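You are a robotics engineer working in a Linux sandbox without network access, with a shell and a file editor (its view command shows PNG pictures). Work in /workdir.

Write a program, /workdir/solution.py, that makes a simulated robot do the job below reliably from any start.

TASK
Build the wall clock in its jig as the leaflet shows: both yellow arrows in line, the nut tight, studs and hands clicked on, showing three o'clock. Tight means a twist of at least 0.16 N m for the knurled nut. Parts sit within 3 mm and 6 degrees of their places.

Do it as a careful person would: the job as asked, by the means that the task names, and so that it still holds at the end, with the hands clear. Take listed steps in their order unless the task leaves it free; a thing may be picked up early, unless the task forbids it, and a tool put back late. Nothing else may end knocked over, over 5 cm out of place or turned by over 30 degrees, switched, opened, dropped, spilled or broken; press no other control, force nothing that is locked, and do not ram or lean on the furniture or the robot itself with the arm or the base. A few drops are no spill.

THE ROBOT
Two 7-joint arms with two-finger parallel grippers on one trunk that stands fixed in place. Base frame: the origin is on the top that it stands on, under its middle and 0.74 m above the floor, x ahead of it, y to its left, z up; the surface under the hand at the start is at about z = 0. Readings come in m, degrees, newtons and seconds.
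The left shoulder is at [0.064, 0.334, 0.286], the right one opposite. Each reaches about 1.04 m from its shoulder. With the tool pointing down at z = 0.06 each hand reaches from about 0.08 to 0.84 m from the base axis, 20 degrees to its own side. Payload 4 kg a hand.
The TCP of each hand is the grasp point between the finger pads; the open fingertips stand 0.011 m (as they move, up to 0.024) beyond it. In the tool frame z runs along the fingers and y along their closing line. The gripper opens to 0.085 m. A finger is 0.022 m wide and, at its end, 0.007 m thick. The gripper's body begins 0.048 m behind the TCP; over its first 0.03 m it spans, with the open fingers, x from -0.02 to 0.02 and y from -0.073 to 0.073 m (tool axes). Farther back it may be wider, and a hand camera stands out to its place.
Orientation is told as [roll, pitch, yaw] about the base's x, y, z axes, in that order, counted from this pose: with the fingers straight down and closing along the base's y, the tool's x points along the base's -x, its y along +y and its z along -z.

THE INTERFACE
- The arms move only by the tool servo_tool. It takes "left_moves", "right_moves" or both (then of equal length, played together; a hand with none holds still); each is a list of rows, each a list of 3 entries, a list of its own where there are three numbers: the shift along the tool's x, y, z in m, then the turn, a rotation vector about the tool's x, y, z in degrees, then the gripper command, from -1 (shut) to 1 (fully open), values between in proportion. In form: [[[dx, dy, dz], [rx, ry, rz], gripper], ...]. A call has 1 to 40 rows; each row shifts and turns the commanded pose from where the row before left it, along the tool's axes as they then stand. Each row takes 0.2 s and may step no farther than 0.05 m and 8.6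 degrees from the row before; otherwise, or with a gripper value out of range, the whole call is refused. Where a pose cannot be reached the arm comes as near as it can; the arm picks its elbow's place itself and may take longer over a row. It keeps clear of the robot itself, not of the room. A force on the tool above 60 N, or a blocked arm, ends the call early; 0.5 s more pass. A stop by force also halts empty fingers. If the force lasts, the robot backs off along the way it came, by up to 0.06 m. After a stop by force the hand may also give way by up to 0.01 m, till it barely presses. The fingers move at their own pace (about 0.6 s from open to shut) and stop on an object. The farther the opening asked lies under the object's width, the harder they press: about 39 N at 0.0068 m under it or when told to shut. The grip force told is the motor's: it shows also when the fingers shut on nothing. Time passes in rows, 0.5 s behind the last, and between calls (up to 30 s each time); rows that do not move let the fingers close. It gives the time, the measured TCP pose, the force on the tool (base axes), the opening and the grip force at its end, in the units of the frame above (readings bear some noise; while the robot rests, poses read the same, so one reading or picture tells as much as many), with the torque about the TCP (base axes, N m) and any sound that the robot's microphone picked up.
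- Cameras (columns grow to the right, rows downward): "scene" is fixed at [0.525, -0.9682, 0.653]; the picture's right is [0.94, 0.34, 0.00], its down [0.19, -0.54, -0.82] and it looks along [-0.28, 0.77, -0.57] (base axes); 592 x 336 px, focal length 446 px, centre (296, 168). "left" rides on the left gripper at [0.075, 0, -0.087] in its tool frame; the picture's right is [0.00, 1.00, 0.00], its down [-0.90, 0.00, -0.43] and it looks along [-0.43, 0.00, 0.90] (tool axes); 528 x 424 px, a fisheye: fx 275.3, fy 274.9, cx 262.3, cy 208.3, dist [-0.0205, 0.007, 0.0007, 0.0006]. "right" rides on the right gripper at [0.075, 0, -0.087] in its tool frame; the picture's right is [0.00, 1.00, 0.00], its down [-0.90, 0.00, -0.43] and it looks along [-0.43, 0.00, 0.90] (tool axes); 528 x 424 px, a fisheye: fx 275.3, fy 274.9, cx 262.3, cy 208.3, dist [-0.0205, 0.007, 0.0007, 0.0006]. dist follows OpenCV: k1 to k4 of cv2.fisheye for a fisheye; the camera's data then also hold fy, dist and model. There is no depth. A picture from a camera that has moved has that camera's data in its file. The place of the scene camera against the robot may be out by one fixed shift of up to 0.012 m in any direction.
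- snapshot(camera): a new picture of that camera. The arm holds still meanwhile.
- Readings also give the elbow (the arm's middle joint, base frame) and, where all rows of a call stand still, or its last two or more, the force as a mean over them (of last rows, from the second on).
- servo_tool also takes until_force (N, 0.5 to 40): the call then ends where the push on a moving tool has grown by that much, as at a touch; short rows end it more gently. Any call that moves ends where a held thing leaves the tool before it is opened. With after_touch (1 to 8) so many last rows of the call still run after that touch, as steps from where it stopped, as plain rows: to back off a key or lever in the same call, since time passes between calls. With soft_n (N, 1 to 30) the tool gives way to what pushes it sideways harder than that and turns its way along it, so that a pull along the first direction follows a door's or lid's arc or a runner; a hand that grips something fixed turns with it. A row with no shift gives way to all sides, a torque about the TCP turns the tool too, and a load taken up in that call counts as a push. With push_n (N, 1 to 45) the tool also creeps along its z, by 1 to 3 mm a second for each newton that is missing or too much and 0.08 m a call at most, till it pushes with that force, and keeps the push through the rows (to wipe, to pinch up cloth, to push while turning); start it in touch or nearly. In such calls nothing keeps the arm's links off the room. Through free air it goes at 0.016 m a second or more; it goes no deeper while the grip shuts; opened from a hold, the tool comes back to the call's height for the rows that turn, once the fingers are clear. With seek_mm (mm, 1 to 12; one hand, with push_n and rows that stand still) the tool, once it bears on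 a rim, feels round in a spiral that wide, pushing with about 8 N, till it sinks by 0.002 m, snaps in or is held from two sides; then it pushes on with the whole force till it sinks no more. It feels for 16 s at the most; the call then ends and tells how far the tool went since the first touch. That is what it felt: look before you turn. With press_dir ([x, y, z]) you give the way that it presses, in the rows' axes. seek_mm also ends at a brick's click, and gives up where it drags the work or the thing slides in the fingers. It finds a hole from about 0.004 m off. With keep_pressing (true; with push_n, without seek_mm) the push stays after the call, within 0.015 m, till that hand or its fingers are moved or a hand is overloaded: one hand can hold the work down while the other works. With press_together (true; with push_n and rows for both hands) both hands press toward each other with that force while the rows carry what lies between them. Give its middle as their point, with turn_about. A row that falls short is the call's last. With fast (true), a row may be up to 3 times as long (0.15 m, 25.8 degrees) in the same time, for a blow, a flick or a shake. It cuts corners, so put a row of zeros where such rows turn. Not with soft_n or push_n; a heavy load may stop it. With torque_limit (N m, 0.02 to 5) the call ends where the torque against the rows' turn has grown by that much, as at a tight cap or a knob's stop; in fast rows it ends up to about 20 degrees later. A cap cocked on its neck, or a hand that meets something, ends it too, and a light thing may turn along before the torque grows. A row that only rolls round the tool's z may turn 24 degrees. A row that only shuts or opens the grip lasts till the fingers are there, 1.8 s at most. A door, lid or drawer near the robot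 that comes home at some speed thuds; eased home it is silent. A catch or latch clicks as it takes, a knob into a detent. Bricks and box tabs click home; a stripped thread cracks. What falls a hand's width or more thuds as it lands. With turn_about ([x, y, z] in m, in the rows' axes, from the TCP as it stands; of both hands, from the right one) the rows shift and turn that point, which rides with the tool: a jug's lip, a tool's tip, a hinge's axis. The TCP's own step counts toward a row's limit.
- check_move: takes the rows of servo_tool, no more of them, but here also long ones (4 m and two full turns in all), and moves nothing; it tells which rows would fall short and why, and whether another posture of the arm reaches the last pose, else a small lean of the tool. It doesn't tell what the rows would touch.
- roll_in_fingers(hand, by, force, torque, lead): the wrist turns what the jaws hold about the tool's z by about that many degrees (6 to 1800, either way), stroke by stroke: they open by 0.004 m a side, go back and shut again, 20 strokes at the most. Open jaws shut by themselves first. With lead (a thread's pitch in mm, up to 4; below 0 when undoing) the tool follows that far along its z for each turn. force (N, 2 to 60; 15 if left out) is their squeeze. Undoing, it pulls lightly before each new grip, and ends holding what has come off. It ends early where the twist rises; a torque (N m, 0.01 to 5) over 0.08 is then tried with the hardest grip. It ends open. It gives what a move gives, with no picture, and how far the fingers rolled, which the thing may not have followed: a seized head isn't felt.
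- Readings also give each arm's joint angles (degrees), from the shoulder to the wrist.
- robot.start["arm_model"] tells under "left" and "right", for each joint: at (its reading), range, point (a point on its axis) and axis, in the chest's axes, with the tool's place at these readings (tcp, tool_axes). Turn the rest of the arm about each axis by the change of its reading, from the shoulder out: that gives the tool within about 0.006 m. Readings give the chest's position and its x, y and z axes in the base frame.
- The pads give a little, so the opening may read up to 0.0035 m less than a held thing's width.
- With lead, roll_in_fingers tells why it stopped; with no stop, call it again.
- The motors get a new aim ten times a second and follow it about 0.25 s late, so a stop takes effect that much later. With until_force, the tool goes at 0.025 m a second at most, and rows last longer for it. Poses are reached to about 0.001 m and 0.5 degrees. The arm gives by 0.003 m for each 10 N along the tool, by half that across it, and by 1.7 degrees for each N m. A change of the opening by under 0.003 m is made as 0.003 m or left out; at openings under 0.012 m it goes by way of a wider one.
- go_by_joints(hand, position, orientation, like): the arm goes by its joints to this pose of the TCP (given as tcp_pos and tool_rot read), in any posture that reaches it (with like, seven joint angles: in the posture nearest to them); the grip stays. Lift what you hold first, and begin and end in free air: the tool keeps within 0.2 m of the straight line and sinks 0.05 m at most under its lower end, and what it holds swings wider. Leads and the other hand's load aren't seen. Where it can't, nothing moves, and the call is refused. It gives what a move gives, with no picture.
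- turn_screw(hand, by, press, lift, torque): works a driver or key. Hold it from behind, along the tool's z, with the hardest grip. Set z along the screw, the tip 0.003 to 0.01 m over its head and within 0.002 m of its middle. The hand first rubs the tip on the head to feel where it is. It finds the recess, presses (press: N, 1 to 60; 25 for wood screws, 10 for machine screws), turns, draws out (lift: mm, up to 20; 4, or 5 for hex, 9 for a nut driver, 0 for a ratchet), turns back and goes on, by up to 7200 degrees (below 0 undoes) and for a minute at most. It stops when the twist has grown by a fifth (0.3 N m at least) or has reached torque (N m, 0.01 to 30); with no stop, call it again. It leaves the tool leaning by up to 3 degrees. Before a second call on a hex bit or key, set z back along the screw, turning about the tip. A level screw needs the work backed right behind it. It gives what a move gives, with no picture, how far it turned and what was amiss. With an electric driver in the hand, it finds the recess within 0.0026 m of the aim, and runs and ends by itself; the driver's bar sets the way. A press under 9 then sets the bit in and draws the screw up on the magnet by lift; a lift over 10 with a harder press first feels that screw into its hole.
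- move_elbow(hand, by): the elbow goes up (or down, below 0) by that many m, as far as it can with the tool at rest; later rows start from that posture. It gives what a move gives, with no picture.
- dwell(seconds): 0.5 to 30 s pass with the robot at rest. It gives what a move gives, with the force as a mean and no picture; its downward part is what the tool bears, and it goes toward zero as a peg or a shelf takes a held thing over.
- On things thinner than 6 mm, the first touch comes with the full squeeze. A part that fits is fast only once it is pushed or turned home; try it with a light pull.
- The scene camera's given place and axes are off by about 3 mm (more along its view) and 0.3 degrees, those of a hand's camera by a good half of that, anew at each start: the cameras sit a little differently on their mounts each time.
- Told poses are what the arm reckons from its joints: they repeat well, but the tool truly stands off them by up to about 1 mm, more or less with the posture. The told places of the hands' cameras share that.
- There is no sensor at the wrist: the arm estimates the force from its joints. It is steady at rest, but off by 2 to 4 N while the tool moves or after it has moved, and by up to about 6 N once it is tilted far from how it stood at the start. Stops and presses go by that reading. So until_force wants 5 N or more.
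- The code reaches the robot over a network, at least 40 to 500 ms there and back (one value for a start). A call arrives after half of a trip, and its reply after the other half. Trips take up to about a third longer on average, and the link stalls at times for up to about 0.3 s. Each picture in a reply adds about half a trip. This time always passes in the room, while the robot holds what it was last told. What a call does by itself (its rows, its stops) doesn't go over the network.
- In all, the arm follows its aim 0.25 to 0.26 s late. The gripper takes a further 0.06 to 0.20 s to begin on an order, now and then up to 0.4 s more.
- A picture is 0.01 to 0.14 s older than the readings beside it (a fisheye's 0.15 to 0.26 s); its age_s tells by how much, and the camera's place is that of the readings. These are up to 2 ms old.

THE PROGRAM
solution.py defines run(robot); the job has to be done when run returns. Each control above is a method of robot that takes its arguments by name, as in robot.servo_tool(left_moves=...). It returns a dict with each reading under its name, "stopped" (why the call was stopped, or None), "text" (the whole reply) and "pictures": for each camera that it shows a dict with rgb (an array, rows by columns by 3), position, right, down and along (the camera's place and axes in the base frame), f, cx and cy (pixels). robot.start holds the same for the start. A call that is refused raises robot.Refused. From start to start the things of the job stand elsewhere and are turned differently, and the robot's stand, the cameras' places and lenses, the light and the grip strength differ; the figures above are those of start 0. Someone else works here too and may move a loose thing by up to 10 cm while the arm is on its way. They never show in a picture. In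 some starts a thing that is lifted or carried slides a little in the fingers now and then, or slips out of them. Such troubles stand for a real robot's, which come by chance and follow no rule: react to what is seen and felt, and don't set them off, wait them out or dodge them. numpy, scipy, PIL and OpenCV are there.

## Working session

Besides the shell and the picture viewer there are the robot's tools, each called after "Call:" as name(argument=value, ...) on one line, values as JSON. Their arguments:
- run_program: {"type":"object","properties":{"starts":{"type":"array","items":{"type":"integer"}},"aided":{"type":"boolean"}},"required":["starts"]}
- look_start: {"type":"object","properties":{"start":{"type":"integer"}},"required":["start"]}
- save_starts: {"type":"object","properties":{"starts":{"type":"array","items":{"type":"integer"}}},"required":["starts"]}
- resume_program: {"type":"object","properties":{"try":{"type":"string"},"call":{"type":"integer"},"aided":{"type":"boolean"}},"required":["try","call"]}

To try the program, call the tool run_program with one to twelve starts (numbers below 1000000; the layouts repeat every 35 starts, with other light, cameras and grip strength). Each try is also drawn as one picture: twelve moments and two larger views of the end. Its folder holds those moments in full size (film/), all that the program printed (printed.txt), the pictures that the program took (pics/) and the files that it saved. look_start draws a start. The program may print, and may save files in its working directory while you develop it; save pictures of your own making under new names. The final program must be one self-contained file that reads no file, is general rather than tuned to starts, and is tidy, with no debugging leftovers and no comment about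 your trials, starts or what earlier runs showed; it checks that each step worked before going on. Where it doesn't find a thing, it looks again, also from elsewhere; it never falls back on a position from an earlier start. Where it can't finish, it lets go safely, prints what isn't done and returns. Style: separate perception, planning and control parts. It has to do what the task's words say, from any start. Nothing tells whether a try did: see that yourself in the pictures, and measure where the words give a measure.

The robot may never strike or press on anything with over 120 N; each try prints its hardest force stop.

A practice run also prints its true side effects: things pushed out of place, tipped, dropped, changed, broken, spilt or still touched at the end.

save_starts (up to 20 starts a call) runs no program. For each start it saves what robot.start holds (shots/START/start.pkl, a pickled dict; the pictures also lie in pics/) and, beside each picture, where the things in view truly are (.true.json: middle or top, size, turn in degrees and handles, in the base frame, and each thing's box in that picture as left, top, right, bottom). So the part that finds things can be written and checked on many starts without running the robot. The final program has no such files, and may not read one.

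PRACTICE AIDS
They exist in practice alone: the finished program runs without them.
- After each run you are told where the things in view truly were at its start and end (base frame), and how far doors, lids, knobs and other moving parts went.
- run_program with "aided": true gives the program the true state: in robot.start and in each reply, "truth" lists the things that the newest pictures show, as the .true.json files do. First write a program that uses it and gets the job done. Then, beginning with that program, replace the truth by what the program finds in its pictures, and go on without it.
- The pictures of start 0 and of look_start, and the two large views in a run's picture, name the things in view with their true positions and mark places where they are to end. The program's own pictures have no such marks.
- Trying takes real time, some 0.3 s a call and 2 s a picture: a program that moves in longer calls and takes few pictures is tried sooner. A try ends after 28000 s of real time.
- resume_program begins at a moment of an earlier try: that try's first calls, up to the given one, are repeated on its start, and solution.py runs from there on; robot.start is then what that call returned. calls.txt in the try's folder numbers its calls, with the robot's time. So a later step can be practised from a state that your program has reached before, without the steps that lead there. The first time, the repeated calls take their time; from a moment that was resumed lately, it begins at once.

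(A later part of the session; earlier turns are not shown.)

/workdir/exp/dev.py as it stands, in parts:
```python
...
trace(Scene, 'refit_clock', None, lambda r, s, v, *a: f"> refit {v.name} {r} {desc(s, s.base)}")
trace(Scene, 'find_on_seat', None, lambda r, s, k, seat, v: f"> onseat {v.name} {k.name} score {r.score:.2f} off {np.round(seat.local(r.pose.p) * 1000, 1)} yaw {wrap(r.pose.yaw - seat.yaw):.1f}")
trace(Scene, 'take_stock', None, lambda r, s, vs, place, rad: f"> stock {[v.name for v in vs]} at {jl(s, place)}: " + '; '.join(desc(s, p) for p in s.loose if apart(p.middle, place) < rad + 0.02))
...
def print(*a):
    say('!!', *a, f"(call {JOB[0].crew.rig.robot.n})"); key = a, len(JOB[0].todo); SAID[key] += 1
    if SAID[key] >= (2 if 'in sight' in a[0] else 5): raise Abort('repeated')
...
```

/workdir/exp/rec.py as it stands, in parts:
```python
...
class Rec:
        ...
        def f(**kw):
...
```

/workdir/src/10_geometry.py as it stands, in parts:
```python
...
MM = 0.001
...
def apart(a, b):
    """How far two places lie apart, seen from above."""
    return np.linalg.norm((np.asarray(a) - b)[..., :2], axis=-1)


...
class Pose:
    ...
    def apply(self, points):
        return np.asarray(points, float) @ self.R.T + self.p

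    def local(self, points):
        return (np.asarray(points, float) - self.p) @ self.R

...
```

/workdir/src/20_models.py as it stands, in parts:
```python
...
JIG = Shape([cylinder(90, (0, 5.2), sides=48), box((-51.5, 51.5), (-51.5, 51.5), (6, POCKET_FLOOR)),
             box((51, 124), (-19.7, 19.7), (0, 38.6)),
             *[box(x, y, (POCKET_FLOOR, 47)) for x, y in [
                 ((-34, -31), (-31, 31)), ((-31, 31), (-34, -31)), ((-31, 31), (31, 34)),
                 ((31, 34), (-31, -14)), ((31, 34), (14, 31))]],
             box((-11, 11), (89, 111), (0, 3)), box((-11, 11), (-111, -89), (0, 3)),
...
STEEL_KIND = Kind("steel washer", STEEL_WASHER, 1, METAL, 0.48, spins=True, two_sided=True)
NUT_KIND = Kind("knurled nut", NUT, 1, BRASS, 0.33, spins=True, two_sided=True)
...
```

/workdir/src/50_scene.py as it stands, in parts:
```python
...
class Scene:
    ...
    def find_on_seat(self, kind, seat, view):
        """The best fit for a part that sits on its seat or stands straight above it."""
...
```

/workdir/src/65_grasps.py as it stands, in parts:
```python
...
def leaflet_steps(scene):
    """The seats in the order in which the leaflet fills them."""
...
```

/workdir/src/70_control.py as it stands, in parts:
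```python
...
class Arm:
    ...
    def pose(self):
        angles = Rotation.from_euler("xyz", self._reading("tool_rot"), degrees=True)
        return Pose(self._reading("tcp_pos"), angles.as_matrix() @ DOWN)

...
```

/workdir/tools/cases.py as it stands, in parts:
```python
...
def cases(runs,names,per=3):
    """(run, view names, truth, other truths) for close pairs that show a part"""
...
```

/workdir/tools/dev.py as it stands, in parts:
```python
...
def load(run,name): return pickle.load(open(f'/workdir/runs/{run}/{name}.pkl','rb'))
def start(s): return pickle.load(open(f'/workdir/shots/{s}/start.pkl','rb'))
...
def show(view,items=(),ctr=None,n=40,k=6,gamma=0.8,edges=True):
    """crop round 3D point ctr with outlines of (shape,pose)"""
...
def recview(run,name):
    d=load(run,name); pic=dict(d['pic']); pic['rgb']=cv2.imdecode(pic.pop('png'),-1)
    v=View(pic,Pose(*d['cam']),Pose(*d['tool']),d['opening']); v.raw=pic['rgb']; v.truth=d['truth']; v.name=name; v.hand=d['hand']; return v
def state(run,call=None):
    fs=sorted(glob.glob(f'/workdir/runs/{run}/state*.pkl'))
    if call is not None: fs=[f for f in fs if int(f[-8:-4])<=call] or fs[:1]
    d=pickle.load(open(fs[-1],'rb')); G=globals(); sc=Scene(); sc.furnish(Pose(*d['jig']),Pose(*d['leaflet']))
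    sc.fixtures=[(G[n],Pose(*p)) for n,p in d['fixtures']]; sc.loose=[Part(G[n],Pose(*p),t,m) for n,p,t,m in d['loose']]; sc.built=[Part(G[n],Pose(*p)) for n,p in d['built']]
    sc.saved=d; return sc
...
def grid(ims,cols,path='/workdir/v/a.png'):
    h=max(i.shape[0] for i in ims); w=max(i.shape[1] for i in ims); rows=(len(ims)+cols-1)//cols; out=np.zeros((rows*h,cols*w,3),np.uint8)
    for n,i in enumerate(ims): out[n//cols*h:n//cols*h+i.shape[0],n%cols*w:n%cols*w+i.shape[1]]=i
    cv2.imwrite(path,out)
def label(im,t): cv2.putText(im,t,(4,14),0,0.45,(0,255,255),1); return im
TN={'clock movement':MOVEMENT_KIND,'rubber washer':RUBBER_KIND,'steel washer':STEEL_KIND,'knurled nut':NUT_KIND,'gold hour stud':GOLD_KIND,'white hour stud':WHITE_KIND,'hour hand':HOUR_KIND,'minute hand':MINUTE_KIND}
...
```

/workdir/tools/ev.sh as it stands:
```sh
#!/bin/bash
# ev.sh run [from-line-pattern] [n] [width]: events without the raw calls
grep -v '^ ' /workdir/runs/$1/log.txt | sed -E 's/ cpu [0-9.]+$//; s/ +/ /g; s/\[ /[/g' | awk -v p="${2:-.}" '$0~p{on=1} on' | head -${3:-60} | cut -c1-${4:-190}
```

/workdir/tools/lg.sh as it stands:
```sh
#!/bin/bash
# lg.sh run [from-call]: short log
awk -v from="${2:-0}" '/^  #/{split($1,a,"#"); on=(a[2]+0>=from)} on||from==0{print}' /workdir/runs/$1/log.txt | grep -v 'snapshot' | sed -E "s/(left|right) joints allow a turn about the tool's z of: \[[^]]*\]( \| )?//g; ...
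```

```bash
cd /workdir; tools/ev.sh 025_start0 'call 225' 200 170 | grep -v -E '^> stock.*: ?$' | grep -v -E '^(==|> search)' | head -40; tools/lg.sh 025_start0 466 200 | grep -v '^[>=!]' | head -5; tools/lg.sh 025_start0 505 200 | grep -v -E 'dwell|^[>=!]' | head -36 | cut -c1-150
```

```text
!! Setback: the fingers missed the steel washer. (call 225)
> stock ['v0229', 'v0232'] at [-100.4 -197.5 19.6]: hour hand@[-56.7 -159. 18.2] tilt 1 yaw -95.8 tr 0.77
> stock ['v0241', 'v0244'] at [-109.3 -195.4 12.2]: white stud@[-173.9 -170. 6.1] tilt 90 yaw 63.0 tr 0.52; hour hand@[-56.7 -159. 18.2] tilt 1 yaw -95.8 tr 0.77
> stock ['v0260', 'v0263'] at [-101.4 -196.6 12.2]: hour hand@[-56.4 -158.8 18.2] tilt 1 yaw -95.8 tr 0.76
> stock ['v0304', 'v0307'] at [1.8 103.2 12. ]: white stud@[-26.8 140.4 5.9] tilt 90 yaw 118.6 tr 0.57
> stock ['v0340', 'v0343'] at [-102.1 -195. 12.2]: hour hand@[-56.7 -158.4 18.2] tilt 1 yaw -95.7 tr 0.76
> stock ['v0381', 'v0384'] at [3.8 102.5 12. ]: white stud@[-27.1 140.7 5.9] tilt 90 yaw 117.1 tr 0.50; white stud@[-3. 103.8 9.8] tilt 155 yaw 136.5 tr 0.41
> stock ['v0435', 'v0438'] at [-1. 106.9 71.9]: white stud@[-3. 103.8 9.8] tilt 155 yaw 136.5 tr 0.41; white stud@[-27. 140.8 5.9] tilt 90 yaw 119.6 tr 0.59
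> stock ['v0441', 'v0444'] at [113.8 -12.2 72. ]: white stud@[166.1 8.7 6.1] tilt 90 yaw 170.4 tr 0.65
> stock ['v0447', 'v0450'] at [-72.3 102.4 12. ]: white stud@[-3. 103.8 9.8] tilt 155 yaw 136.5 tr 0.41; white stud@[-27. 140.8 5.9] tilt 90 yaw 119.6 tr 0.59
> stock ['v0456', 'v0459'] at [-103.8 -197.6 12.2]: hour hand@[-56.8 -158.7 18.2] tilt 1 yaw -95.6 tr 0.77; steel washer@[-105.5 -195.8 19.1] tilt 58 yaw 160.9 tr 0.68
> move steel washer@[-105.5 -195.8 19.1] tilt 58 yaw 160.9 tr 0.68 -> steel washer left cost 5.5 slant 29 spare 6.0 w 22.8
> confirm v0466 True steel washer@[-105.1 -194.3 19.1] tilt 58 yaw 161.2 tr 0.68
!! Setback: the fingers missed the steel washer. (call 471)
> stock ['v0475', 'v0478'] at [-105.8 -194.1 19.5]: hour hand@[-56.1 -158.1 18.2] tilt 1 yaw -95.3 tr 0.80; steel washer@[-111.8 -200.4 16.8] tilt 41 yaw -165.9 tr 0.66
> move steel washer@[-111.8 -200.4 16.8] tilt 41 yaw -165.9 tr 0.66 -> steel washer right cost 3.2 slant 13 spare 6.0 w 22.8
> confirm v0485 True steel washer@[-115.3 -201. 16.7] tilt 41 yaw -169.0 tr 0.66
!! Setback: the fingers missed the steel washer. (call 490)
> stock ['v0494', 'v0497'] at [-115.8 -201.1 17.3]: white stud@[-173.9 -170. 6.1] tilt 90 yaw 63.0 tr 0.52; hour hand@[-56.1 -158.1 18.2] tilt 1 yaw -95.3 tr 0.80; steel 
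> move steel washer@[-113.1 -201.1 15.5] tilt 40 yaw -168.4 tr 0.78 -> steel washer right cost 3.7 slant 11 spare 6.0 w 22.8
> confirm v0501 True steel washer@[-113.1 -201.3 15.5] tilt 40 yaw -168.6 tr 0.78
> load v0508 steel washer score 0.72 shift [-1.3 -0. 0. ] turn [0.7 -2.2 -0. ]
> refit v0508 True disc@[-0.7 0. 52.1] tilt 0 yaw -0.1 tr 1.00
> load v0525 steel washer score 0.56 shift [0.3 0. -0. ] turn [-0.1 -7. -0.1]
> refit v0525 True disc@[-1.1 0.3 52.1] tilt 0 yaw 0.4 tr 1.00
> load v0542 steel washer score 0.54 shift [-0.3 0.1 -0.1] turn [1. -9.2 -0.3]
> refit v0542 True disc@[-5.5 0.6 52.1] tilt 0 yaw -0.9 tr 1.00
!! Setback: the steel washer doesn't go onto its seat. (call 557)
> stock ['v0571', 'v0574'] at [-113.2 98.6 4.4]: white stud@[-169.2 59.6 5.9] tilt 90 yaw 120.2 tr 0.60; steel washer@[-112.5 97.5 -0. ] tilt 0 yaw 113.5 tr 0.72
> move steel washer@[-112.5 97.5 -0. ] tilt 0 yaw 113.5 tr 0.72 -> steel washer left cost 1.6 slant 0 spare 6.0 w 22.8
> confirm v0578 True steel washer@[-112.3 97.6 -0. ] tilt 0 yaw 104.9 tr 0.72
!! Setback: the fingers missed the steel washer. (call 583)
> stock ['v0587', 'v0590'] at [-112.3 97.6 0.8]: white stud@[-169.2 59.6 5.9] tilt 90 yaw 120.2 tr 0.60; steel washer@[-112.2 97.8 -0. ] tilt 0 yaw 105.5 tr 0.76
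> move steel washer@[-112.2 97.8 -0. ] tilt 0 yaw 105.5 tr 0.76 -> steel washer left cost 1.9 slant 0 spare 6.0 w 22.8
> confirm v0594 True steel washer@[-112.2 97.9 -0. ] tilt 0 yaw 115.1 tr 0.76
!! Setback: the fingers missed the steel washer. (call 599)
!! ABORT repeated
!! END 1069.0
 #467 {} t=850.7 l n=2 p=[ 369.3 -344.5 50.3] r=[14.1, 27.2, -139.5] F=[-0.5, 1.2, 3.2] w=0.0348 g=0.1 
 #468 {'until_force': 8.0} t=852.6 l n=6 p=[ 373.9 -344.3 37.8] r=[14.1, 27.1, -139.0] F=[-2.5, 0.9, 6.7] w=0.0351 g=0.5 
 #469 {} t=854.0 l n=1 p=[ 374.6 -343.9 37.1] r=[14.3, 27.4, -138.9] F=[1.2, 1.2, 4.6] w=0.0195 g=0.1 stopped in row 1 (left hand): the held thing left the tool; the commanded pose is now the measured
 TEXT stopped in row 1 (left hand): the held thing left the tool; the commanded pose is now the measured one
 #470 {} t=855.0 l n=1 p=[ 374.7 -343.8 37.8] r=[14.3, 27.5, -138.9] F=[1.3, 0.3, 4.3] w=0.0348 g=0.1 
 #505 {} t=916.3 r n=2 p=[ 385.4 -356.5 84.7] r=[-10.6, 27.5, -140.1] F=[0.5, -2.6, -1.5] w=0.0228 g=18.0 
 #506 {} t=919.0 r n=9 p=[ 332.3 -123.9 132.2] r=[0.3, -10.8, -151.1] F=[0.1, -2.4, 1.1] w=0.0228 g=18.1 
 #509 {} t=921.9 r n=3 p=[ 333.9 -123.6 113.3] r=[0.4, -8.8, -151.1] F=[0.7, -2.5, 1.4] w=0.0228 g=17.9 
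 #510 {'until_force': 6.0} t=924.8 r n=11 p=[ 334.2 -124. 92.9] r=[0.9, -8.9, -151.1] F=[-0.4, -1.6, 1.8] w=0.0225 g=17.9 
 #511 {} t=926.0 r n=3 p=[ 335.4 -123.2 94.8] r=[0.9, -8.8, -151.1] F=[0.4, -1.5, 0.3] w=0.0225 g=17.3 
 #512 {'until_force': 6.0} t=927.6 r n=2 p=[ 334.4 -123.7 92.7] r=[0.4, -8.8, -151.0] F=[0.7, -1.6, 2.9] w=0.0213 g=18.6 
 #513 {} t=928.9 r n=3 p=[ 333.7 -123.9 94.5] r=[0.4, -8.6, -151.1] F=[1.8, -1.1, -0.7] w=0.0213 g=18.2 
 #514 {'until_force': 6.0} t=930.0 r n=2 p=[ 333.4 -123.5 92.8] r=[0.9, -8.5, -151.2] F=[1.8, 0.2, 0.9] w=0.0213 g=18.1 
 #515 {} t=931.3 r n=3 p=[ 333.6 -124. 94.2] r=[0.9, -8.5, -151.1] F=[-0.1, 0.4, -0.7] w=0.0213 g=18.1 
 #516 {'until_force': 6.0} t=932.4 r n=2 p=[ 334.3 -124. 92.9] r=[0.6, -9.0, -151.1] F=[-2.7, 1.0, 2.9] w=0.0213 g=18.1 
 #517 {} t=933.8 r n=3 p=[ 333.6 -123.4 93.6] r=[0.8, -8.8, -151.1] F=[0.6, -0.4, -0.5] w=0.0213 g=18.3 
 #518 {'until_force': 6.0} t=934.8 r n=1 p=[ 333.2 -123. 92.7] r=[0.8, -9.0, -151.1] F=[-0.4, -1.6, 3.1] w=0.0213 g=17.8 
 #519 {} t=936.2 r n=3 p=[ 334.5 -123.1 93.9] r=[0.7, -9.0, -151.1] F=[-1.8, -1.4, 1.0] w=0.0213 g=17.8 
 #520 {'until_force': 6.0} t=937.3 r n=1 p=[ 334.5 -123.1 93.2] r=[0.8, -8.6, -151.1] F=[-1.8, -0.6, 3.7] w=0.0213 g=18.5 
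 #521 {} t=938.7 r n=3 p=[ 332.8 -123.8 94. ] r=[0.8, -8.2, -151.1] F=[1.9, 0.1, 1.5] w=0.0213 g=18.5 
 #522 {'until_force': 6.0} t=939.9 r n=2 p=[ 333.1 -123.2 93.1] r=[0.8, -8.3, -151.1] F=[2.1, 0.6, 2.7] w=0.0213 g=17.7 
 #523 {} t=941.1 r n=1 p=[ 332.8 -124.6 125.2] r=[0.7, -8.7, -151.1] F=[0.4, -1.2, 1.0] w=0.0213 g=18.6 
 #526 {} t=944.5 r n=3 p=[ 330.1 -125.2 114.6] r=[0.2, -1.8, -151.1] F=[0.2, -1.4, 0.0] w=0.0213 g=18.1 
 #527 {'until_force': 6.0} t=947.9 r n=12 p=[ 330.8 -124.8 93.4] r=[0.2, -1.8, -151.1] F=[1.5, -0.4, 1.8] w=0.0213 g=18.7 STOP12
 #528 {} t=949.4 r n=3 p=[ 330.8 -124.5 95.6] r=[0.7, -1.7, -151.1] F=[1.9, -1.4, -0.1] w=0.0213 g=18.1 
 #529 {'until_force': 6.0} t=951.1 r n=3 p=[ 330.5 -124.4 93.4] r=[0.7, -1.7, -151.1] F=[1.2, -1.6, 1.8] w=0.0213 g=18.6 STOP3
 #530 {} t=952.5 r n=3 p=[ 330.9 -124.8 95.7] r=[0.6, -1.5, -151.1] F=[1.9, 0.5, 0.1] w=0.0213 g=18.2 
 #531 {'until_force': 6.0} t=954.2 r n=3 p=[ 330.3 -124.8 93.5] r=[0.6, -1.3, -151.1] F=[3.8, -0.9, 0.9] w=0.0213 g=18.3 STOP3
 #532 {} t=955.7 r n=3 p=[ 330.5 -125.4 94.9] r=[0.5, -1.5, -151.1] F=[2.0, 0.9, 0.1] w=0.0213 g=18.1 
 #533 {'until_force': 6.0} t=957.4 r n=3 p=[ 330.8 -124.9 93.4] r=[0.5, -1.6, -151.1] F=[1.1, 0.4, 1.1] w=0.0213 g=18.4 STOP3
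 #534 {} t=958.9 r n=3 p=[ 330.7 -124.8 95.6] r=[0.6, -1.9, -151.2] F=[4.4, -1.8, 0.1] w=0.0213 g=17.6 
 #535 {'until_force': 6.0} t=960.3 r n=3 p=[ 330.4 -124.5 93.3] r=[0.5, -1.9, -151.2] F=[2.3, -2.1, 5.4] w=0.0213 g=18.8 
 #536 {} t=961.7 r n=3 p=[ 330.6 -124.4 93.2] r=[0.5, -2.2, -151.2] F=[-0.9, -2.3, 2.0] w=0.0213 g=18.7 
 #537 {'until_force': 6.0} t=963.0 r n=2 p=[ 331.8 -124. 93.3] r=[0.6, -1.6, -151.2] F=[-1.1, -4.0, 5.5] w=0.0213 g=17.8 
 #538 {} t=964.4 r n=3 p=[ 330.6 -125.1 93.3] r=[0.5, -1.2, -151.2] F=[3.1, -0.9, 0.9] w=0.0213 g=17.9 
 #539 {'until_force': 6.0} t=965.6 r n=2 p=[ 330.5 -125.2 93. ] r=[0.5, -1.1, -151.2] F=[3.7, -0.4, 5.5] w=0.0213 g=18.2 
 #540 {} t=966.7 r n=1 p=[ 328.3 -125.8 125. ] r=[0.7, -2.3, -150.7] F=[-0.2, -1.0, 0.5] w=0.0213 g=18.0 
 #543 {} t=970.6 r n=4 p=[ 322.2 -129.4 115. ] r=[1.6, 7.5, -150.8] F=[-1.8, 0.4, 0.7] w=0.0213 g=18.3 
 #544 {'until_force': 6.0} t=973.0 r n=12 p=[ 322.9 -129.6 104. ] r=[1.6, 7.5, -150.9] F=[-1.1, -0.7, 3.0] w=0.0213 g=18.3 STOP8
 #545 {} t=974.4 r n=3 p=[ 324.1 -129.5 105.8] r=[1.6, 7.5, -150.9] F=[-1.2, -2.3, 2.8] w=0.0213 g=18.3 
 #546 {'until_force': 6.0} t=976.9 r n=7 p=[ 324.1 -128.7 95.8] r=[1.6, 7.5, -150.9] F=[0.0, -0.9, 3.0] w=0.0213 g=18.7 STOP7
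```

```bash
cd /workdir; tools/lg.sh 025_start0 579 200 | grep -v '^[>=!]' | head -4; tools/lg.sh 025_start0 595 200 | grep -v '^[>=!]' | head -4; tools/ev.sh 025_start23 'call 435' 7 170; tools/lg.sh 025_start23 448 200 | grep -v '^[>=!]' | head -4; for s in 1 6 7 9 16 18; do grep -A9 'confirm.*steel' runs/025_start$s/log.txt | grep -E "^  #" | sed -n 2,4p | sed -E 's/ q=.*//; s/ F=\[[^]]*\]//; s/servo_tool//; s/ +/ /g' | cut -c1-120| tr '\n' ' '; echo; done; grep -il 'flat' exp/*.py
```

```text
 #579 {} t=1038.3 l n=2 p=[ 175.3 -138.7 36.7] r=[0.2, -0.3, 143.4] F=[0.0, 2.6, 1.4] w=0.0348 g=0.0 
 #580 {'until_force': 8.0} t=1040.5 l n=6 p=[ 175.5 -139.4 23. ] r=[0.0, 0.2, 143.3] F=[-1.5, 1.7, 5.1] w=0.0348 g=0.6 
 #581 {} t=1042.1 l n=1 p=[ 176.4 -139.8 25.3] r=[0.0, 0.3, 143.3] F=[1.3, 3.2, 9.7] w=0.0201 g=1.2 
 #582 {} t=1043.8 l n=1 p=[ 176.4 -139.4 25.4] r=[0.0, 0.0, 143.3] F=[0.5, 3.1, 1.3] w=0.0348 g=0.1 
 #595 {} t=1062.2 l n=2 p=[ 175.7 -139. 36.4] r=[-0.1, 0.0, -179.5] F=[-0.8, 0.6, 1.1] w=0.0348 g=0.0 
 #596 {'until_force': 8.0} t=1064.3 l n=6 p=[ 175.5 -139. 23.2] r=[0.0, 0.0, -179.2] F=[-2.4, 3.3, 6.6] w=0.0348 g=0.3 
 #597 {} t=1065.6 l n=1 p=[ 175.7 -140.5 25.3] r=[0.2, 0.0, -179.0] F=[-0.1, 2.2, 8.1] w=0.0195 g=0.2 
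 #598 {} t=1067.5 l n=1 p=[ 175.6 -140.2 25.3] r=[-0.1, 0.0, -179.0] F=[-0.5, 1.6, 0.1] w=0.0348 g=0.0 
!! Setback: the right arm didn't get through: stopped in row 2 (right hand): the held thing left the tool; the commanded pose is now the measured one. (call 435)
== steel washer t=858 call 437
> stock ['v0440', 'v0443'] at [-101.4 -195.4 30. ]: knurled nut@[-75.9 -244.8 8.3] tilt 0 yaw 168.8 tr 0.69; hour hand@[-56.8 -156.3 18.2] tilt 0 yaw -89.9 tr 0.78; steel
> search steel washer missing 0 spared 0
> move steel washer@[-101.4 -196.1 18.8] tilt 0 yaw 141.8 tr 0.69 -> steel washer right cost 0.4 slant 0 spare 6.0 w 22.8
> confirm v0447 True steel washer@[-101. -196.1 18.7] tilt 0 yaw 150.8 tr 0.69
!! Setback: the fingers missed the steel washer. (call 452)
 #448 {} t=875.8 r n=2 p=[ 391.9 -338.3 53.1] r=[0.1, -0.1, -157.6] F=[-0.1, -0.3, 2.6] w=0.0347 g=0.0 
 #449 {'until_force': 8.0} t=877.6 r n=5 p=[ 391.9 -338.5 40.4] r=[0.1, -0.1, -157.7] F=[1.2, -0.7, 2.7] w=0.0347 g=0.1 
 #450 {} t=879.2 r n=1 p=[ 391.6 -339.1 40.3] r=[0.2, 0.3, -157.2] F=[1.0, -1.4, 2.3] w=0.0199 g=0.1 stopped in row 1 (right hand): the held thing left the tool; the commanded pose is now the measured
 TEXT stopped in row 1 (right hand): the held thing left the tool; the commanded pose is now the measured one
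 #358 {'until_force': 8.0} t=851.5 r n=4 p=[ 392.5 -339.2 40. ] r=[0.0, -0.1, 178.5] w=0.0347 g=0.1  #359 {} t=853.1 r n=1 p=[ 392.6 -339.3 40.2] r=[0.0, 0.0, 178.5] w=0.0229 g=18.6  #360 {} t=854.4 r n=2 p=[ 391.9 -339. 90. ] r=[0.0, 0.0, 178.5] w=0.0229 g=18.0 
 #356 {'until_force': 8.0} t=822.8 r n=4 p=[ 392.8 -338.3 40.4] r=[0.0, 0.0, 135.7] w=0.0344 g=0.1  #357 {} t=824.2 r n=1 p=[ 392.7 -338.2 40.2] r=[-0.1, 0.0, 135.7] w=0.0229 g=18.5  #358 {} t=825.5 r n=2 p=[ 392.4 -338.7 89.9] r=[-0.1, 0.0, 135.7] w=0.0229 g=17.8 
 #315 {'until_force': 8.0} t=629.5 r n=4 p=[ 393.3 -338.3 41. ] r=[-0.2, 0.1, 177.3] w=0.0352 g=0.1  #316 {} t=630.9 r n=1 p=[ 393.3 -338.3 41.1] r=[-0.2, 0.2, 177.3] w=0.0229 g=17.5  #317 {} t=632.0 r n=2 p=[ 392.4 -338.5 91.8] r=[-0.2, 0.2, 177.2] w=0.0229 g=17.5 
 #230 {'until_force': 8.0} t=463.2 l n=5 p=[143. -16.9 40.4] r=[0.0, -12.0, 178.0] w=0.0352 g=0.1  #231 {} t=464.4 l n=1 p=[143. -16.9 40.5] r=[0.0, -12.0, 178.0] w=0.0227 g=17.4  #232 {} t=465.5 l n=2 p=[142.3 -17.1 91.2] r=[0.0, -11.9, 178.0] w=0.0227 g=18.2 
 #437 {'until_force': 8.0} t=816.8 r n=4 p=[ 392.4 -338.8 39.9] r=[-0.1, -0.1, 121.7] w=0.0353 g=0.1  #438 {} t=818.1 r n=1 p=[ 392.8 -338.6 40. ] r=[-0.1, -0.1, 121.7] w=0.0211 g=17.6  #439 {} t=819.2 r n=2 p=[ 392.7 -338.3 90.1] r=[-0.1, 0.0, 121.8] w=0.0211 g=17.5 
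 #248 {'until_force': 8.0} t=498.8 r n=4 p=[ 392.1 -338.9 40.3] r=[0.0, 0.0, 149.9] w=0.0352 g=0.0  #249 {} t=499.8 r n=1 p=[ 392.1 -338.9 40.6] r=[0.0, 0.1, 149.5] w=0.0221 g=17.8  #250 {} t=500.9 r n=2 p=[ 391.4 -338.9 91.1] r=[-0.1, 0.1, 149.5] w=0.0221 g=17.8 
```

```bash
cd /workdir; grep -h -E '^> onseat' runs/025*/log.txt | sed -E 's/ cpu.*//; s/> onseat //; s/ +/ /g' | sort -k2,3 | awk '{printf "%s | ", $0} END{print ""}' | cut -c1-2600; cat > /tmp/a.py <<'EOF'
exec(open('/workdir/tools/cases.py').read())
import re
ims=[]
for r in sorted(glob.glob('runs/025_start*')):
    r=r[5:]
    for l in open(f'runs/{r}/log.txt'):
        m=re.match(r'> onseat (v\d+) (knurled nut|steel washer) score (\S+)',l)
        if m:
            v=recview(r,m[1]); sc=state(r,int(m[1][1:])); k=NUT_KIND if 'nut' in m[2] else STEEL_KIND
            seat=[s for s in leaflet_steps(sc) if s.kind is k][0]; f=sc.find_on_seat(k,seat.pose,v)
            ims.append(label(show(v,[(k.shape,f.pose)],seat.pose.p,36,3),f'{r[9:]} {m[3]}'))
grid(ims,6)
EOF
OMP_NUM_THREADS=1 python3 /tmp/a.py
```

```text
v0303 gold stud score 0.80 off [ 0.9 0.7 -1.9] yaw -0.8 | v0643 gold stud score 0.47 off [-0.4 0.6 9.9] yaw -0.6 | v0285 knurled nut score 0.60 off [ 0.1 -0.2 0.2] yaw 0.1 | v0302 knurled nut score 0.47 off [-0.1 -0.3 -0. ] yaw 0.4 | v0380 knurled nut score 0.53 off [-0. -0.2 3. ] yaw -0.3 | v0410 knurled nut score 0.11 off [ 0.5 -0.1 3.9] yaw -0.1 | v0495 knurled nut score 0.49 off [-0.1 -0.1 2.8] yaw 0.2 | v0625 knurled nut score 0.52 off [-0.5 -0.1 1. ] yaw -0.1 | v0167 movement score 0.57 off [-1.5 0. 0.1] yaw 0.1 | v0176 movement score 0.52 off [-2.2 0.3 0.7] yaw -0.2 | v0192 movement score 0.50 off [1.3 0.1 0.5] yaw -0.1 | v0254 movement score 0.62 off [-0.5 -0.9 0.1] yaw -0.0 | v0259 movement score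 0.60 off [-2.5 -0.3 4. ] yaw 0.0 | v0300 movement score 0.55 off [-1.7 -0.4 0.7] yaw -0.4 | v0302 movement score 0.50 off [-1. 2.1 1.7] yaw -0.0 | v0378 movement score 0.59 off [-0.3 2.3 1.7] yaw -0.3 | v0383 movement score 0.57 off [-0.5 -0.3 -0.3] yaw -0.0 | v0455 movement score 0.63 off [-0.3 2. 2. ] yaw -0.3 | v0184 rubber washer score 0.70 off [0.1 0.2 0.8] yaw -0.2 | v0193 rubber washer score 0.67 off [-0.2 0.4 0.8] yaw -0.3 | v0209 rubber washer score 0.80 off [ 0.4 0.3 -0.1] yaw -0.2 | v0271 rubber washer score 0.72 off [-0.2 0.3 -0.1] yaw -0.3 | v0276 rubber washer score 0.69 off [-0.2 0.1 -0.6] yaw 0.2 | v0317 rubber washer score 0.76 off [-0.5 0.2 -0.3] yaw 0.1 | v0319 rubber washer score 0.64 off [-0.3 -0. 0.5] yaw 0.2 | v0395 rubber washer score 0.75 off [0. 0.5 1.8] yaw 0.2 | v0400 rubber washer score 0.77 off [-0.3 0.3 -0.3] yaw -0.1 | v0472 rubber washer score 0.76 off [-0.3 0.1 0.8] yaw 0.1 | v0241 steel washer score 0.70 off [ 0. -0.1 0.6] yaw -0.3 | v0259 steel washer score 0.72 off [-0. 0.1 1. ] yaw -0.4 | v0330 steel washer score 0.60 off [ 0.3 -0.1 5.7] yaw -0.0 | v0367 steel washer score 0.78 off [0.1 0.2 1.1] yaw 0.1 | v0369 steel washer score 0.33 off [-0.2 -0.3 0. ] yaw 0.0 | v0448 steel washer score 0.71 off [ 0.3 -0.3 0.1] yaw -0.1 | v0580 steel washer score 0.72 off [0. 0.3 1.7] yaw 0.1 | 
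```

View /workdir/v/a.png

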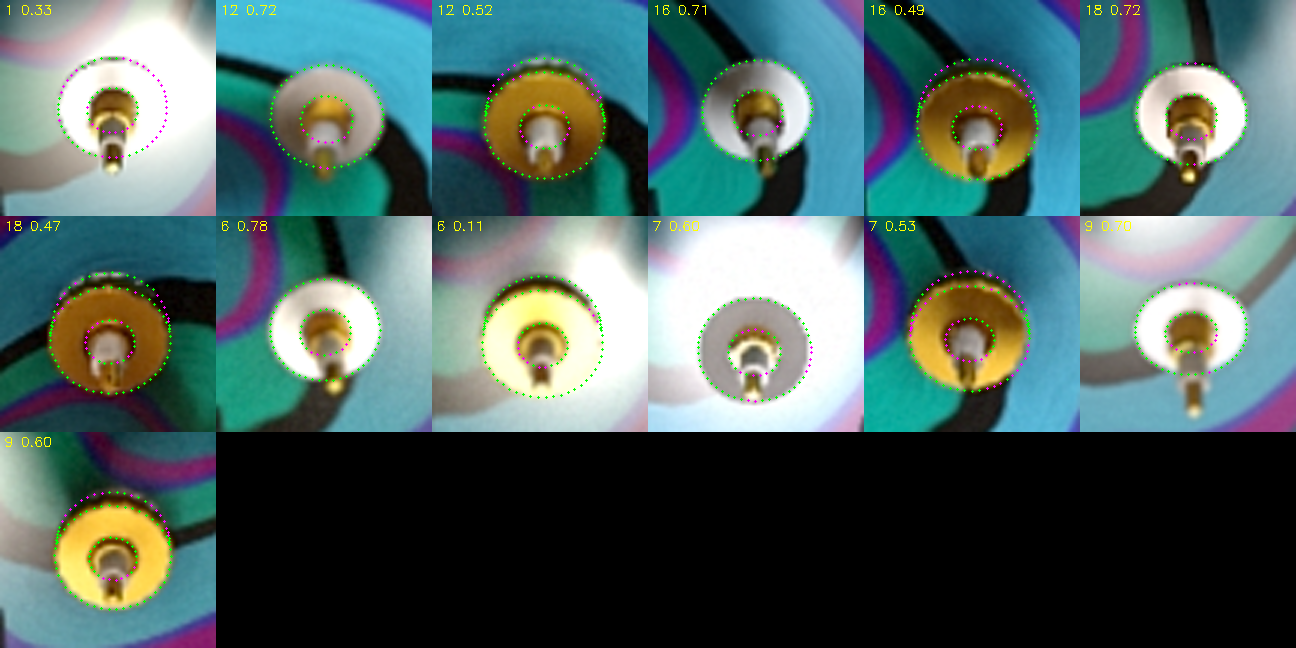

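```bash
cd /workdir; cut -c1-210 runs/025_start3/log.txt | head -9; python3 -c "
import pickle;s=pickle.load(open('/workdir/shots/3/start.pkl','rb'));print([s[k] for k in ('left_tcp_pos','right_tcp_pos','left_joint angles','right_joint angles')])"; echo; tools/lg.sh 025_start9 292 220 | grep -v dwell | head -22; echo;  tools/lg.sh 025_start6 259 200 | grep -v dwell | head -7; grep -B3 REFUSED runs/025_start1/log.txt | cut -c1-220; grep -h '^> load.*\(steel\|rubber\)' runs/025*/log.txt | awk '{printf "%s %s | ",$4,$0~/turn/?substr($0,index($0,"score")+6):""}' | sed 's/ \+/ /g; s/shift//g; s/turn//g' | cut -c1-1300
```

```text
  #1 servo_tool {} t=1.3 l n=3 p=[578.1  40.2 359.8] r=[-0.1, 0.0, 0.0] F=[1.1, 0.6, -0.1] w=0.085 g=0.0 q=[ 22  45 -25  32  18 105 144] 
  #2 servo_tool {} t=5.2 l n=12 p=[251.    0.4 400.6] r=[0.0, 0.0, 0.0] F=[-1.0, 0.5, -0.5] w=0.085 g=0.1 q=[ 32  12 -35  78   7  92 113] 
  #3 dwell {'seconds': 0.5} t=6.4 
  #4 snapshot {'camera': 'left'} t=None 
!! Giving up: there is no free way for the right arm. (call 4)
  #5 go_by_joints {} t=12.3 l n=0 p=[246.9 328.9 626.9] r=[-27.2, -11.0, 69.4] F=[0.1, -1.7, -1.6] w=0.085 g=0.0 q=[  0 -25   0  68   0 108 113] 
!! Setback: there is no free way for the right arm. (call 5)
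!! Not done: movement, rubber washer, disc, steel washer, knurled nut, stud at 12, stud at 3, stud at 6, stud at 9, stud at 1, stud at 2, stud at 4, stud at 5, stud at 7, stud at 8, stud at 10, stud at 11, hour
!! END 12.3 cpu 3.468172009
[[0.5786, 0.04, 0.2582], [0.3652, -0.2791, 0.3573], [18.7, 44.3, -25.4, 53.0, 17.5, 85.8, 141.1], [115.2, -30.6, 69.4, 99.1, 28.4, 92.3, 132.5]]

 #292 {} t=738.0 r n=1 p=[407. 252.8 34.3] r=[0.0, 12.0, -157.9] F=[-1.6, 0.9, -0.7] w=0.0179 g=37.3 
 TEXT stops so far: 1, the hardest at 65 N
 #293 {} t=739.0 r n=2 p=[406.7 252.1 84.4] r=[0.1, 12.0, -157.9] F=[-1.5, -1.0, -0.6] w=0.0179 g=36.6 
 TEXT stops so far: 1, the hardest at 65 N
 #294 {} t=741.7 r n=6 p=[315. 180.6 128.9] r=[0.2, 12.0, -169.9] F=[-2.5, 0.6, -0.3] w=0.0179 g=37.0 
 TEXT stops so far: 1, the hardest at 65 N
 TEXT stops so far: 1, the hardest at 65 N
> load v0296 gold stud score 0.32 shift [-0.3 -0.2 0. ] turn [ 0. -0.9 0.1]
> refit v0296 True disc@[-0.5 -0.4 52.1] tilt 0 yaw -0.4 tr 1.00 cpu 0.1
 #297 {} t=744.5 r n=3 p=[315.1 180.7 103.4] r=[0.0, 13.0, -170.0] F=[-2.0, 0.9, -1.9] w=0.0179 g=36.8 
 TEXT stops so far: 1, the hardest at 65 N
 #298 {'push_n': 20.0, 'seek_mm': 4, 'press_dir': [-0.224951054343865, 0.0, 0.9743700647852351]} t=762.0 r n=2 p=[317.5 179.4 96.2] r=[-0.6, 12.3, -169.0] F=[-12.6, 4.0, 5.8] w=0.0176 g=36.6 
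 TEXT the right tool went since the first touch: [0.0025, -0.0008, -0.0027] | stops so far: 1, the hardest at 65 N
 #299 {'push_n': 20.0, 'seek_mm': 4, 'press_dir': [-0.21303038627497653, 0.010231410327219439, 0.9769920024064934]} t=769.4 r n=2 p=[314.2 180.9 94.5] r=[1.6, 15.4, -168.7] F=[-2.2, -1.2, -2.5] w=0.0176 g=36.6 stopped in
 TEXT the right tool went since the first touch: [-0.0031, 0.0017, -0.0015] | stops so far: 1, the hardest at 65 N | stopped in row 2 (right hand): it sank and bears again, or is held from two sides; the commanded pose i
 #300 {} t=770.9 r n=1 p=[314.3 181.1 96. ] r=[1.6, 15.5, -168.7] F=[-2.1, -1.3, -1.3] w=0.0291 g=0.0 
 TEXT stops so far: 1, the hardest at 65 N
 #301 {} t=772.1 r n=3 p=[309.3 180.5 140.7] r=[1.5, 15.5, -168.8] F=[-3.2, -1.1, -1.1] w=0.0291 g=0.0 
 TEXT stops so far: 1, the hardest at 65 N
 TEXT stops so far: 1, the hardest at 65 N
> refit v0303 True disc@[-2.2 0.7 52.1] tilt 0 yaw -1.7 tr 1.00 cpu 17.4
> onseat v0303 gold stud score 0.80 off [ 0.9 0.7 -1.9] yaw -0.8 cpu 0.3

 #259 {} t=654.1 r n=1 p=[ 412.7 -173.5 99.9] r=[0.0, -0.1, 167.6] F=[-1.5, -1.5, 0.8] w=0.0192 g=0.1 
 #260 {} t=656.3 r n=7 p=[ 401.9 -108.3 80. ] r=[0.2, 0.1, -154.1] F=[-0.6, -0.1, 1.3] w=0.0192 g=0.1 
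> confirm v0262 True white stud@[ 63.8 -38.4 11.7] tilt 0 yaw -118.7 tr 0.53 cpu 0.1
 #263 {} t=659.2 r n=2 p=[ 402.3 -107.8 57.2] r=[-0.3, 0.2, -153.8] F=[-4.9, -3.2, 24.8] w=0.0189 g=0.1 
!! Setback: the right arm didn't get through: out of reach. (call 263)
 #264 {} t=660.4 r n=2 p=[ 402.1 -107.4 77.3] r=[0.1, 0.2, -153.9] F=[0.0, -0.7, 0.1] w=0.0192 g=0.1 
 #265 {} t=662.3 r n=5 p=[338.7 -71.9 101.3] r=[-0.1, -0.1, -153.8] F=[0.9, -0.6, 2.8] w=0.0192 g=0.1 
> move white stud@[  -3.4 -111.8    9.3] tilt 116 yaw -96.0 tr 0.42 -> rest 90 right cost 3.1 slant 89 spare 6.0 w 11.8
  #174 servo_tool {} t=449.1 r n=1 p=[ 247.2 -328.4  626.1] r=[22.4, 19.1, -128.7] F=[0.8, -0.1, -2.7] w=0.0236 g=0.1 q=[  2 -25   0  68   1 108  46] 
  #175 go_by_joints {} t=453.9 l n=0 p=[-196.5  -15.4  366.5] r=[-2.8, -18.0, 141.8] F=[-1.1, -2.0, 1.3] w=0.0851 g=0.1 q=[  78   35  -70   72   14   92 -104] 
  REFUSED go_by_joints it found no way there; nothing moved
rubber 0.68  [-0.6 -0.2 0.1]  [ 4.2 2.2 -0.1] | steel 0.72  [-1.3 -0. 0. ]  [ 0.7 -2.2 -0. ] | steel 0.56  [ 0.3 0. -0. ]  [-0.1 -7. -0.1] | steel 0.54  [-0.3 0.1 -0.1]  [ 1. -9.2 -0.3] | rubber 0.70  [-0.6 -0.1 0. ]  [1.8 1.9 0.1] | steel 0.56  [0.5 0.2 0. ]  [-0.2 1.2 0.1] | rubber 0.66  [-0.4 -0.2 0. ]  [ 4.3 2.8 -0.1] | steel 0.68  [-0.2 0.3 0. ]  [-1.6 1.7 -0. ] | rubber 0.68  [-0.3 0.3 0.1]  [-5.5 3.7 -0.2] | steel 0.60  [-1.9 -0. 0. ]  [ 3.8 1. -0. ] | rubber 0.66  [-0.6 -0.1 0.1]  [ 4. 2.6 -0.2] | steel 0.61  [-0.5 0.2 0.1]  [-0.6 2.2 0.1] | rubber 0.66  [-0.1 -0.1 0.1]  [2.2 4.3 0. ] | rubber 0.70  [-0.1 -0. 0.1]  [-0.5 2.9 -0. ] | rubber 0.69  [-0.5 0. 0.1]  [2.6 2.4 0.2] | steel 0.58  [-0.3 0.2 0. ]  [ 4. 0.3 -0.2] | rubber 0.68  [0.1 0. 0.1]  [-3.2 3.9 -0.2] | steel 0.55  [0.4 0.1 0.1]  [-0.7 1.8 0. ] | rubber 0.63  [-0.4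 0. 0. ]  [-1.6 1.6 0.1] | steel 0.74  [-0.4 -0.1 0.1]  [ 2.1 3.5 -0.1] | 
```

```bash
cd /workdir; grep -h -A1 "seek_mm" runs/025*/log.txt runs/023*/log.txt | grep -v '^--' | paste - - | sed -E "s/.*#([0-9]+).*'press_dir': \[(.{5}).*\]\} t=([0-9.]+) . n=2 p=\[(.*)\] r=.*F=(\[[^]]*\]).*touch: (\[[^]]*\])(.*)/\1 \2 \4 \5 \6 \7/; s/stopped in row 2 \((left|right) hand\): //; s/the commanded pose is now the measured one//; s/ +/ /g" | cut -c1-170; grep -m1 -B4 'hardest at 65' runs/025_start9/log.txt | cut -c1-260 | grep -v TEXT;  tools/lg.sh 025_start9 303 200 | grep -v -E 'dwell|TEXT' | head -9;  grep -E '^  #(309|310) ' runs/025_start9/log.txt | grep -o 'q=.*'
```

```text
638 0.013 341.2 -36.9 93.7 [1.1, -1.7, 10.6] [-0.0005, 0.0043, -0.0045] 
639 0.017 338.7 -36. 93. [1.0, -0.5, 2.3] [-0.0025, 0.001, -0.0008] | it sank and bears again, or is held from two sides; 
663 -0.01 340.5 -145.6 90.1 [0.0, -1.8, 3.7] [-0.0013, 0.0004, -0.0065] | heard: snap | it sank and bears again, or is held from two sides; 
680 -0.01 236.1 -144.6 90.4 [0.2, 1.0, 1.0] [0.0003, -0.0004, -0.0072] | heard: snap | it sank and bears again, or is held from two sides; 
996 0.008 236.2 -40.8 90.1 [-1.0, -2.1, 3.7] [-0.0006, 0.0002, -0.0072] | heard: snap | it sank and bears again, or is held from two sides; 
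315 0.019 376.1 -76. 90.3 [-1.1, 0.4, 0.3] [-0.0001, 0.0005, -0.0062] | heard: snap | it sank and bears again, or is held from two sides; 
330 0.029 376.2 -181.7 90.4 [-0.7, 0.1, 2.0] [0.0002, -0.0003, -0.0067] | heard: snap | it sank and bears again, or is held from two sides; 
347 -0.01 272. -181.6 90. [-0.4, 2.0, 2.3] [0.0, 0.0001, -0.0065] | heard: snap | it sank and bears again, or is held from two sides; 
298 -0.22 317.5 179.4 96.2 [-12.6, 4.0, 5.8] [0.0025, -0.0008, -0.0027] | stops so far: 1, the hardest at 65 N
299 -0.21 314.2 180.9 94.5 [-2.2, -1.2, -2.5] [-0.0031, 0.0017, -0.0015] | stops so far: 1, the hardest at 65 N | it sank and bears again, or is held from two sides; 
403 0.001 341.2 -42.5 91.8 [0.9, 0.6, 1.1] [-0.0001, -0.0003, -0.0056] | heard: snap | it sank and bears again, or is held from two sides; 
455 0.003 341.1 -145.6 90.3 [-1.1, -1.2, 1.4] [-0.0019, -0.0015, -0.0072] | heard: snap | it sank and bears again, or is held from two sides; 
  #45 go_by_joints {} t=111.0 l n=0 p=[146.9 156.5  63.9] r=[0.0, 35.0, -14.3] F=[-0.3, -0.5, -0.3] w=0.0851 g=0.1 q=[ 20  41 -27 127   0  46 148] 
  #46 dwell {'seconds': 0.5} t=112.2 
  #47 snapshot {'camera': 'left'} t=None 
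  #48 servo_tool {} t=114.0 l n=4 p=[157.3 218.1  62.6] r=[-3.1, 36.3, -10.5] F=[-2.8, -3.4, -0.1] w=0.0851 g=0.7 q=[  6  40 -25 132   2  44 157] stopped in row 4 (left hand): the force on the tool passed its limit at 65 N (the readings are from after the stop
> refit v0303 True disc@[-2.2 0.7 52.1] tilt 0 yaw -1.7 tr 1.00 cpu 17.4
> onseat v0303 gold stud score 0.80 off [ 0.9 0.7 -1.9] yaw -0.8 cpu 0.3
> finish gold stud@[72.7 -0.7 64.2] tilt 0 yaw 32.0 tr 1.00
 #304 {} t=774.8 r n=1 p=[309. 180.6 140.2] r=[1.6, 15.5, -168.7] F=[-3.2, -1.1, -1.1] w=0.0 g=27.7 
 #305 {} t=776.7 r n=4 p=[310.7 180.1 137.2] r=[0.0, -0.1, -168.7] F=[-1.4, -1.7, 0.0] w=0.0 g=27.7 
> refit v0307 True disc@[-0.5 -0. 52.1] tilt 0 yaw -0.3 tr 1.00 cpu 0.1
 #308 {} t=780.0 r n=3 p=[310.9 179.3 107.2] r=[0.1, -0.2, -168.8] F=[-1.7, 0.3, -0.4] w=0.0 g=27.4 
 #309 {'until_force': 20.0} t=783.3 r n=12 p=[311. 180.2 98.5] r=[0.0, -0.1, -168.8] F=[-4.5, -4.4, 13.3] w=0.0 g=26.9 
 #310 {} t=784.5 r n=2 p=[311.3 179. 130.4] r=[0.0, -0.1, -168.8] F=[-1.2, 0.3, -1.8] w=0.0 g=27.5 
q=[ 64  46   0  76   0  58 -52] 
q=[ 64  44   0  74   0  62 -52] 
```

```bash
cd /workdir; cat > /tmp/a.py <<'EOF'
exec(open('/workdir/tools/cases.py').read())
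v=recview('025_start6','v0262'); sc=state('025_start6',262)
ims=[show(v,[(JIG,sc.jig)],sc.jig.apply([0.06,-0.05,0.02]),105,2)]
v=recview('025_start0','v0381'); sc=state('025_start0',381)
ims+=[show(v,[(JIG,sc.jig)],sc.jig.apply([0,0.1,0.005]),42,5),show(recview('025_start0','v0384'),[],sc.jig.apply([0,0.1,0.005]),42,5)]
grid(ims,3)
EOF
OMP_NUM_THREADS=1 python3 /tmp/a.py
```

```text
(no output)
```

View /workdir/v/a.png

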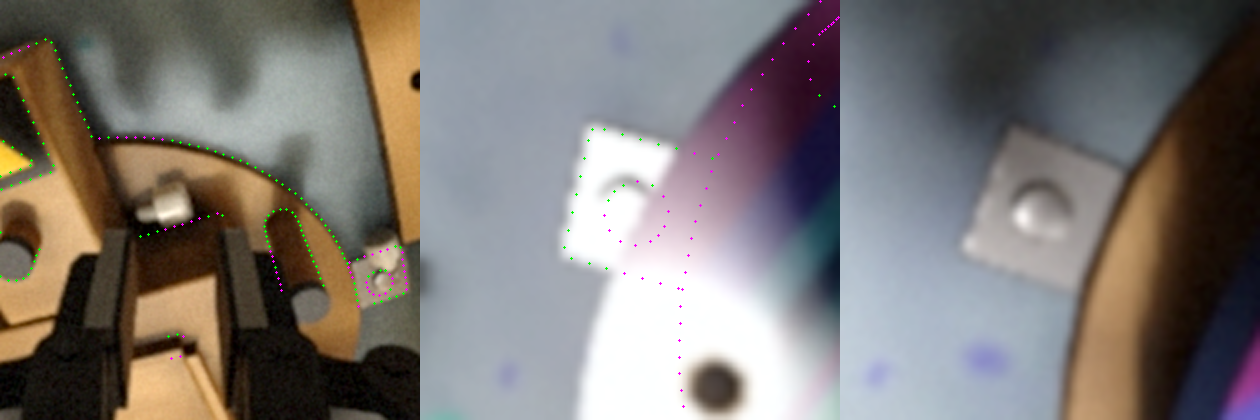

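```bash
cd /workdir; cat > tools/inv.py <<'EOF'
"""inv.py RUN: every stock-taking against the truth"""
exec(open('/workdir/tools/cases.py').read())
import re
def found_in(r):
    for l in open(f'runs/{r}/log.txt'):
        m=re.match(r"> stock (\[.*?\]) at \[(.*?)\]:(.*)",l)
        if m: yield eval(m[1]),np.array(m[2].split(),float)*MM,re.findall(r'([a-z ]+)@\[(.*?)\] tilt (\d+) yaw (\S+) tr ([\d.]+)',m[3])
def things(r,n):
    T=load(r,n)['truth'] or []; T=T.get('things',T) if isinstance(T,dict) else T
    return [t for t in T if t['name'] in TN]
if __name__=='__main__':
  for d in sorted(glob.glob(f'runs/{sys.argv[1]}_start*')):
    r=d[5:]
    if not glob.glob(d+'/state*'): continue
    sc=state(r,0); seen=collections.defaultdict(list); n=0
    for ns,pl,fs in found_in(r):
        n+=1
        for t in things(r,ns[0]):
            k=TN[t['name']]; c=np.array(t['centre'])
            if apart(c,sc.jig.apply(pl))>0.045 or (c[2]>0.045 and apart(c,sc.jig.p)<0.09): continue
            got=[(float(f[2]),f[4]) for f in fs if f[0].strip()==k.name and apart(sc.jig.apply(np.array(f[1].split(),float)*MM),c)<k.radius+0.002]
            ok=got and (abs(got[0][0]-t['tilt'])<12 or k.two_sided and abs(180-got[0][0]-t['tilt'])<12)
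            seen[k.name,tuple(np.round(sc.jig.local(c)*1000).astype(int)),t['tilt']].append('.' if ok else f'{ns[0]}:{got[0][0]:.0f}' if got else ns[0]+':-')
    print(r[4:],n,'stocks,',len(seen),'things')
    for k,v in seen.items():
        if set(v)!={'.'}: print('   ',k[0],*k[1],'tilt',k[2],' '.join(v)[:110])
EOF
OMP_NUM_THREADS=1 python3 tools/inv.py 025
```

```text
start0 40 stocks, 19 things
    steel washer -106 -195 17 tilt 56 v0229:- v0241:- v0260:- v0340:- .
start1 72 stocks, 16 things
    white stud -246 -162 6 tilt 90 v0126:- v0209:- .
    white stud -170 -214 6 tilt 90 v0194:- v0203:- .
start12 58 stocks, 18 things
    gold stud -31 -286 9 tilt 90 v0107:- v0753:- v0810:- .
    white stud -74 -76 8 tilt 180 v0133:0
    white stud -124 87 6 tilt 90 v0235:- .
start16 37 stocks, 17 things
    white stud 110 30 6 tilt 90 v0141:- . .
start18 34 stocks, 14 things
    gold stud -99 18 7 tilt 45 v0100:- v0106:- v0406:- v0430:- v0478:- v0506:- v0573:- v0625:-
start2 54 stocks, 14 things
    gold stud -63 -24 14 tilt 0 v0125:- v0505:- v0540:- v0738:-
    steel washer -93 -196 17 tilt 55 v0356:-
start23 42 stocks, 21 things
    steel washer -96 -188 16 tilt 43 v0456:- v0480:- v0592:-
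start6 38 stocks, 17 things
    minute hand -2 -184 20 tilt 90 v0081:- v0087:- v0255:-
    steel washer -101 -197 19 tilt 0 v0131:- .
    white stud -2 131 6 tilt 90 v0145:- .
    movement -196 118 26 tilt 0 v0217:-
start7 24 stocks, 14 things
start9 21 stocks, 12 things
    white stud -131 -44 6 tilt 90 v0102:- .
```

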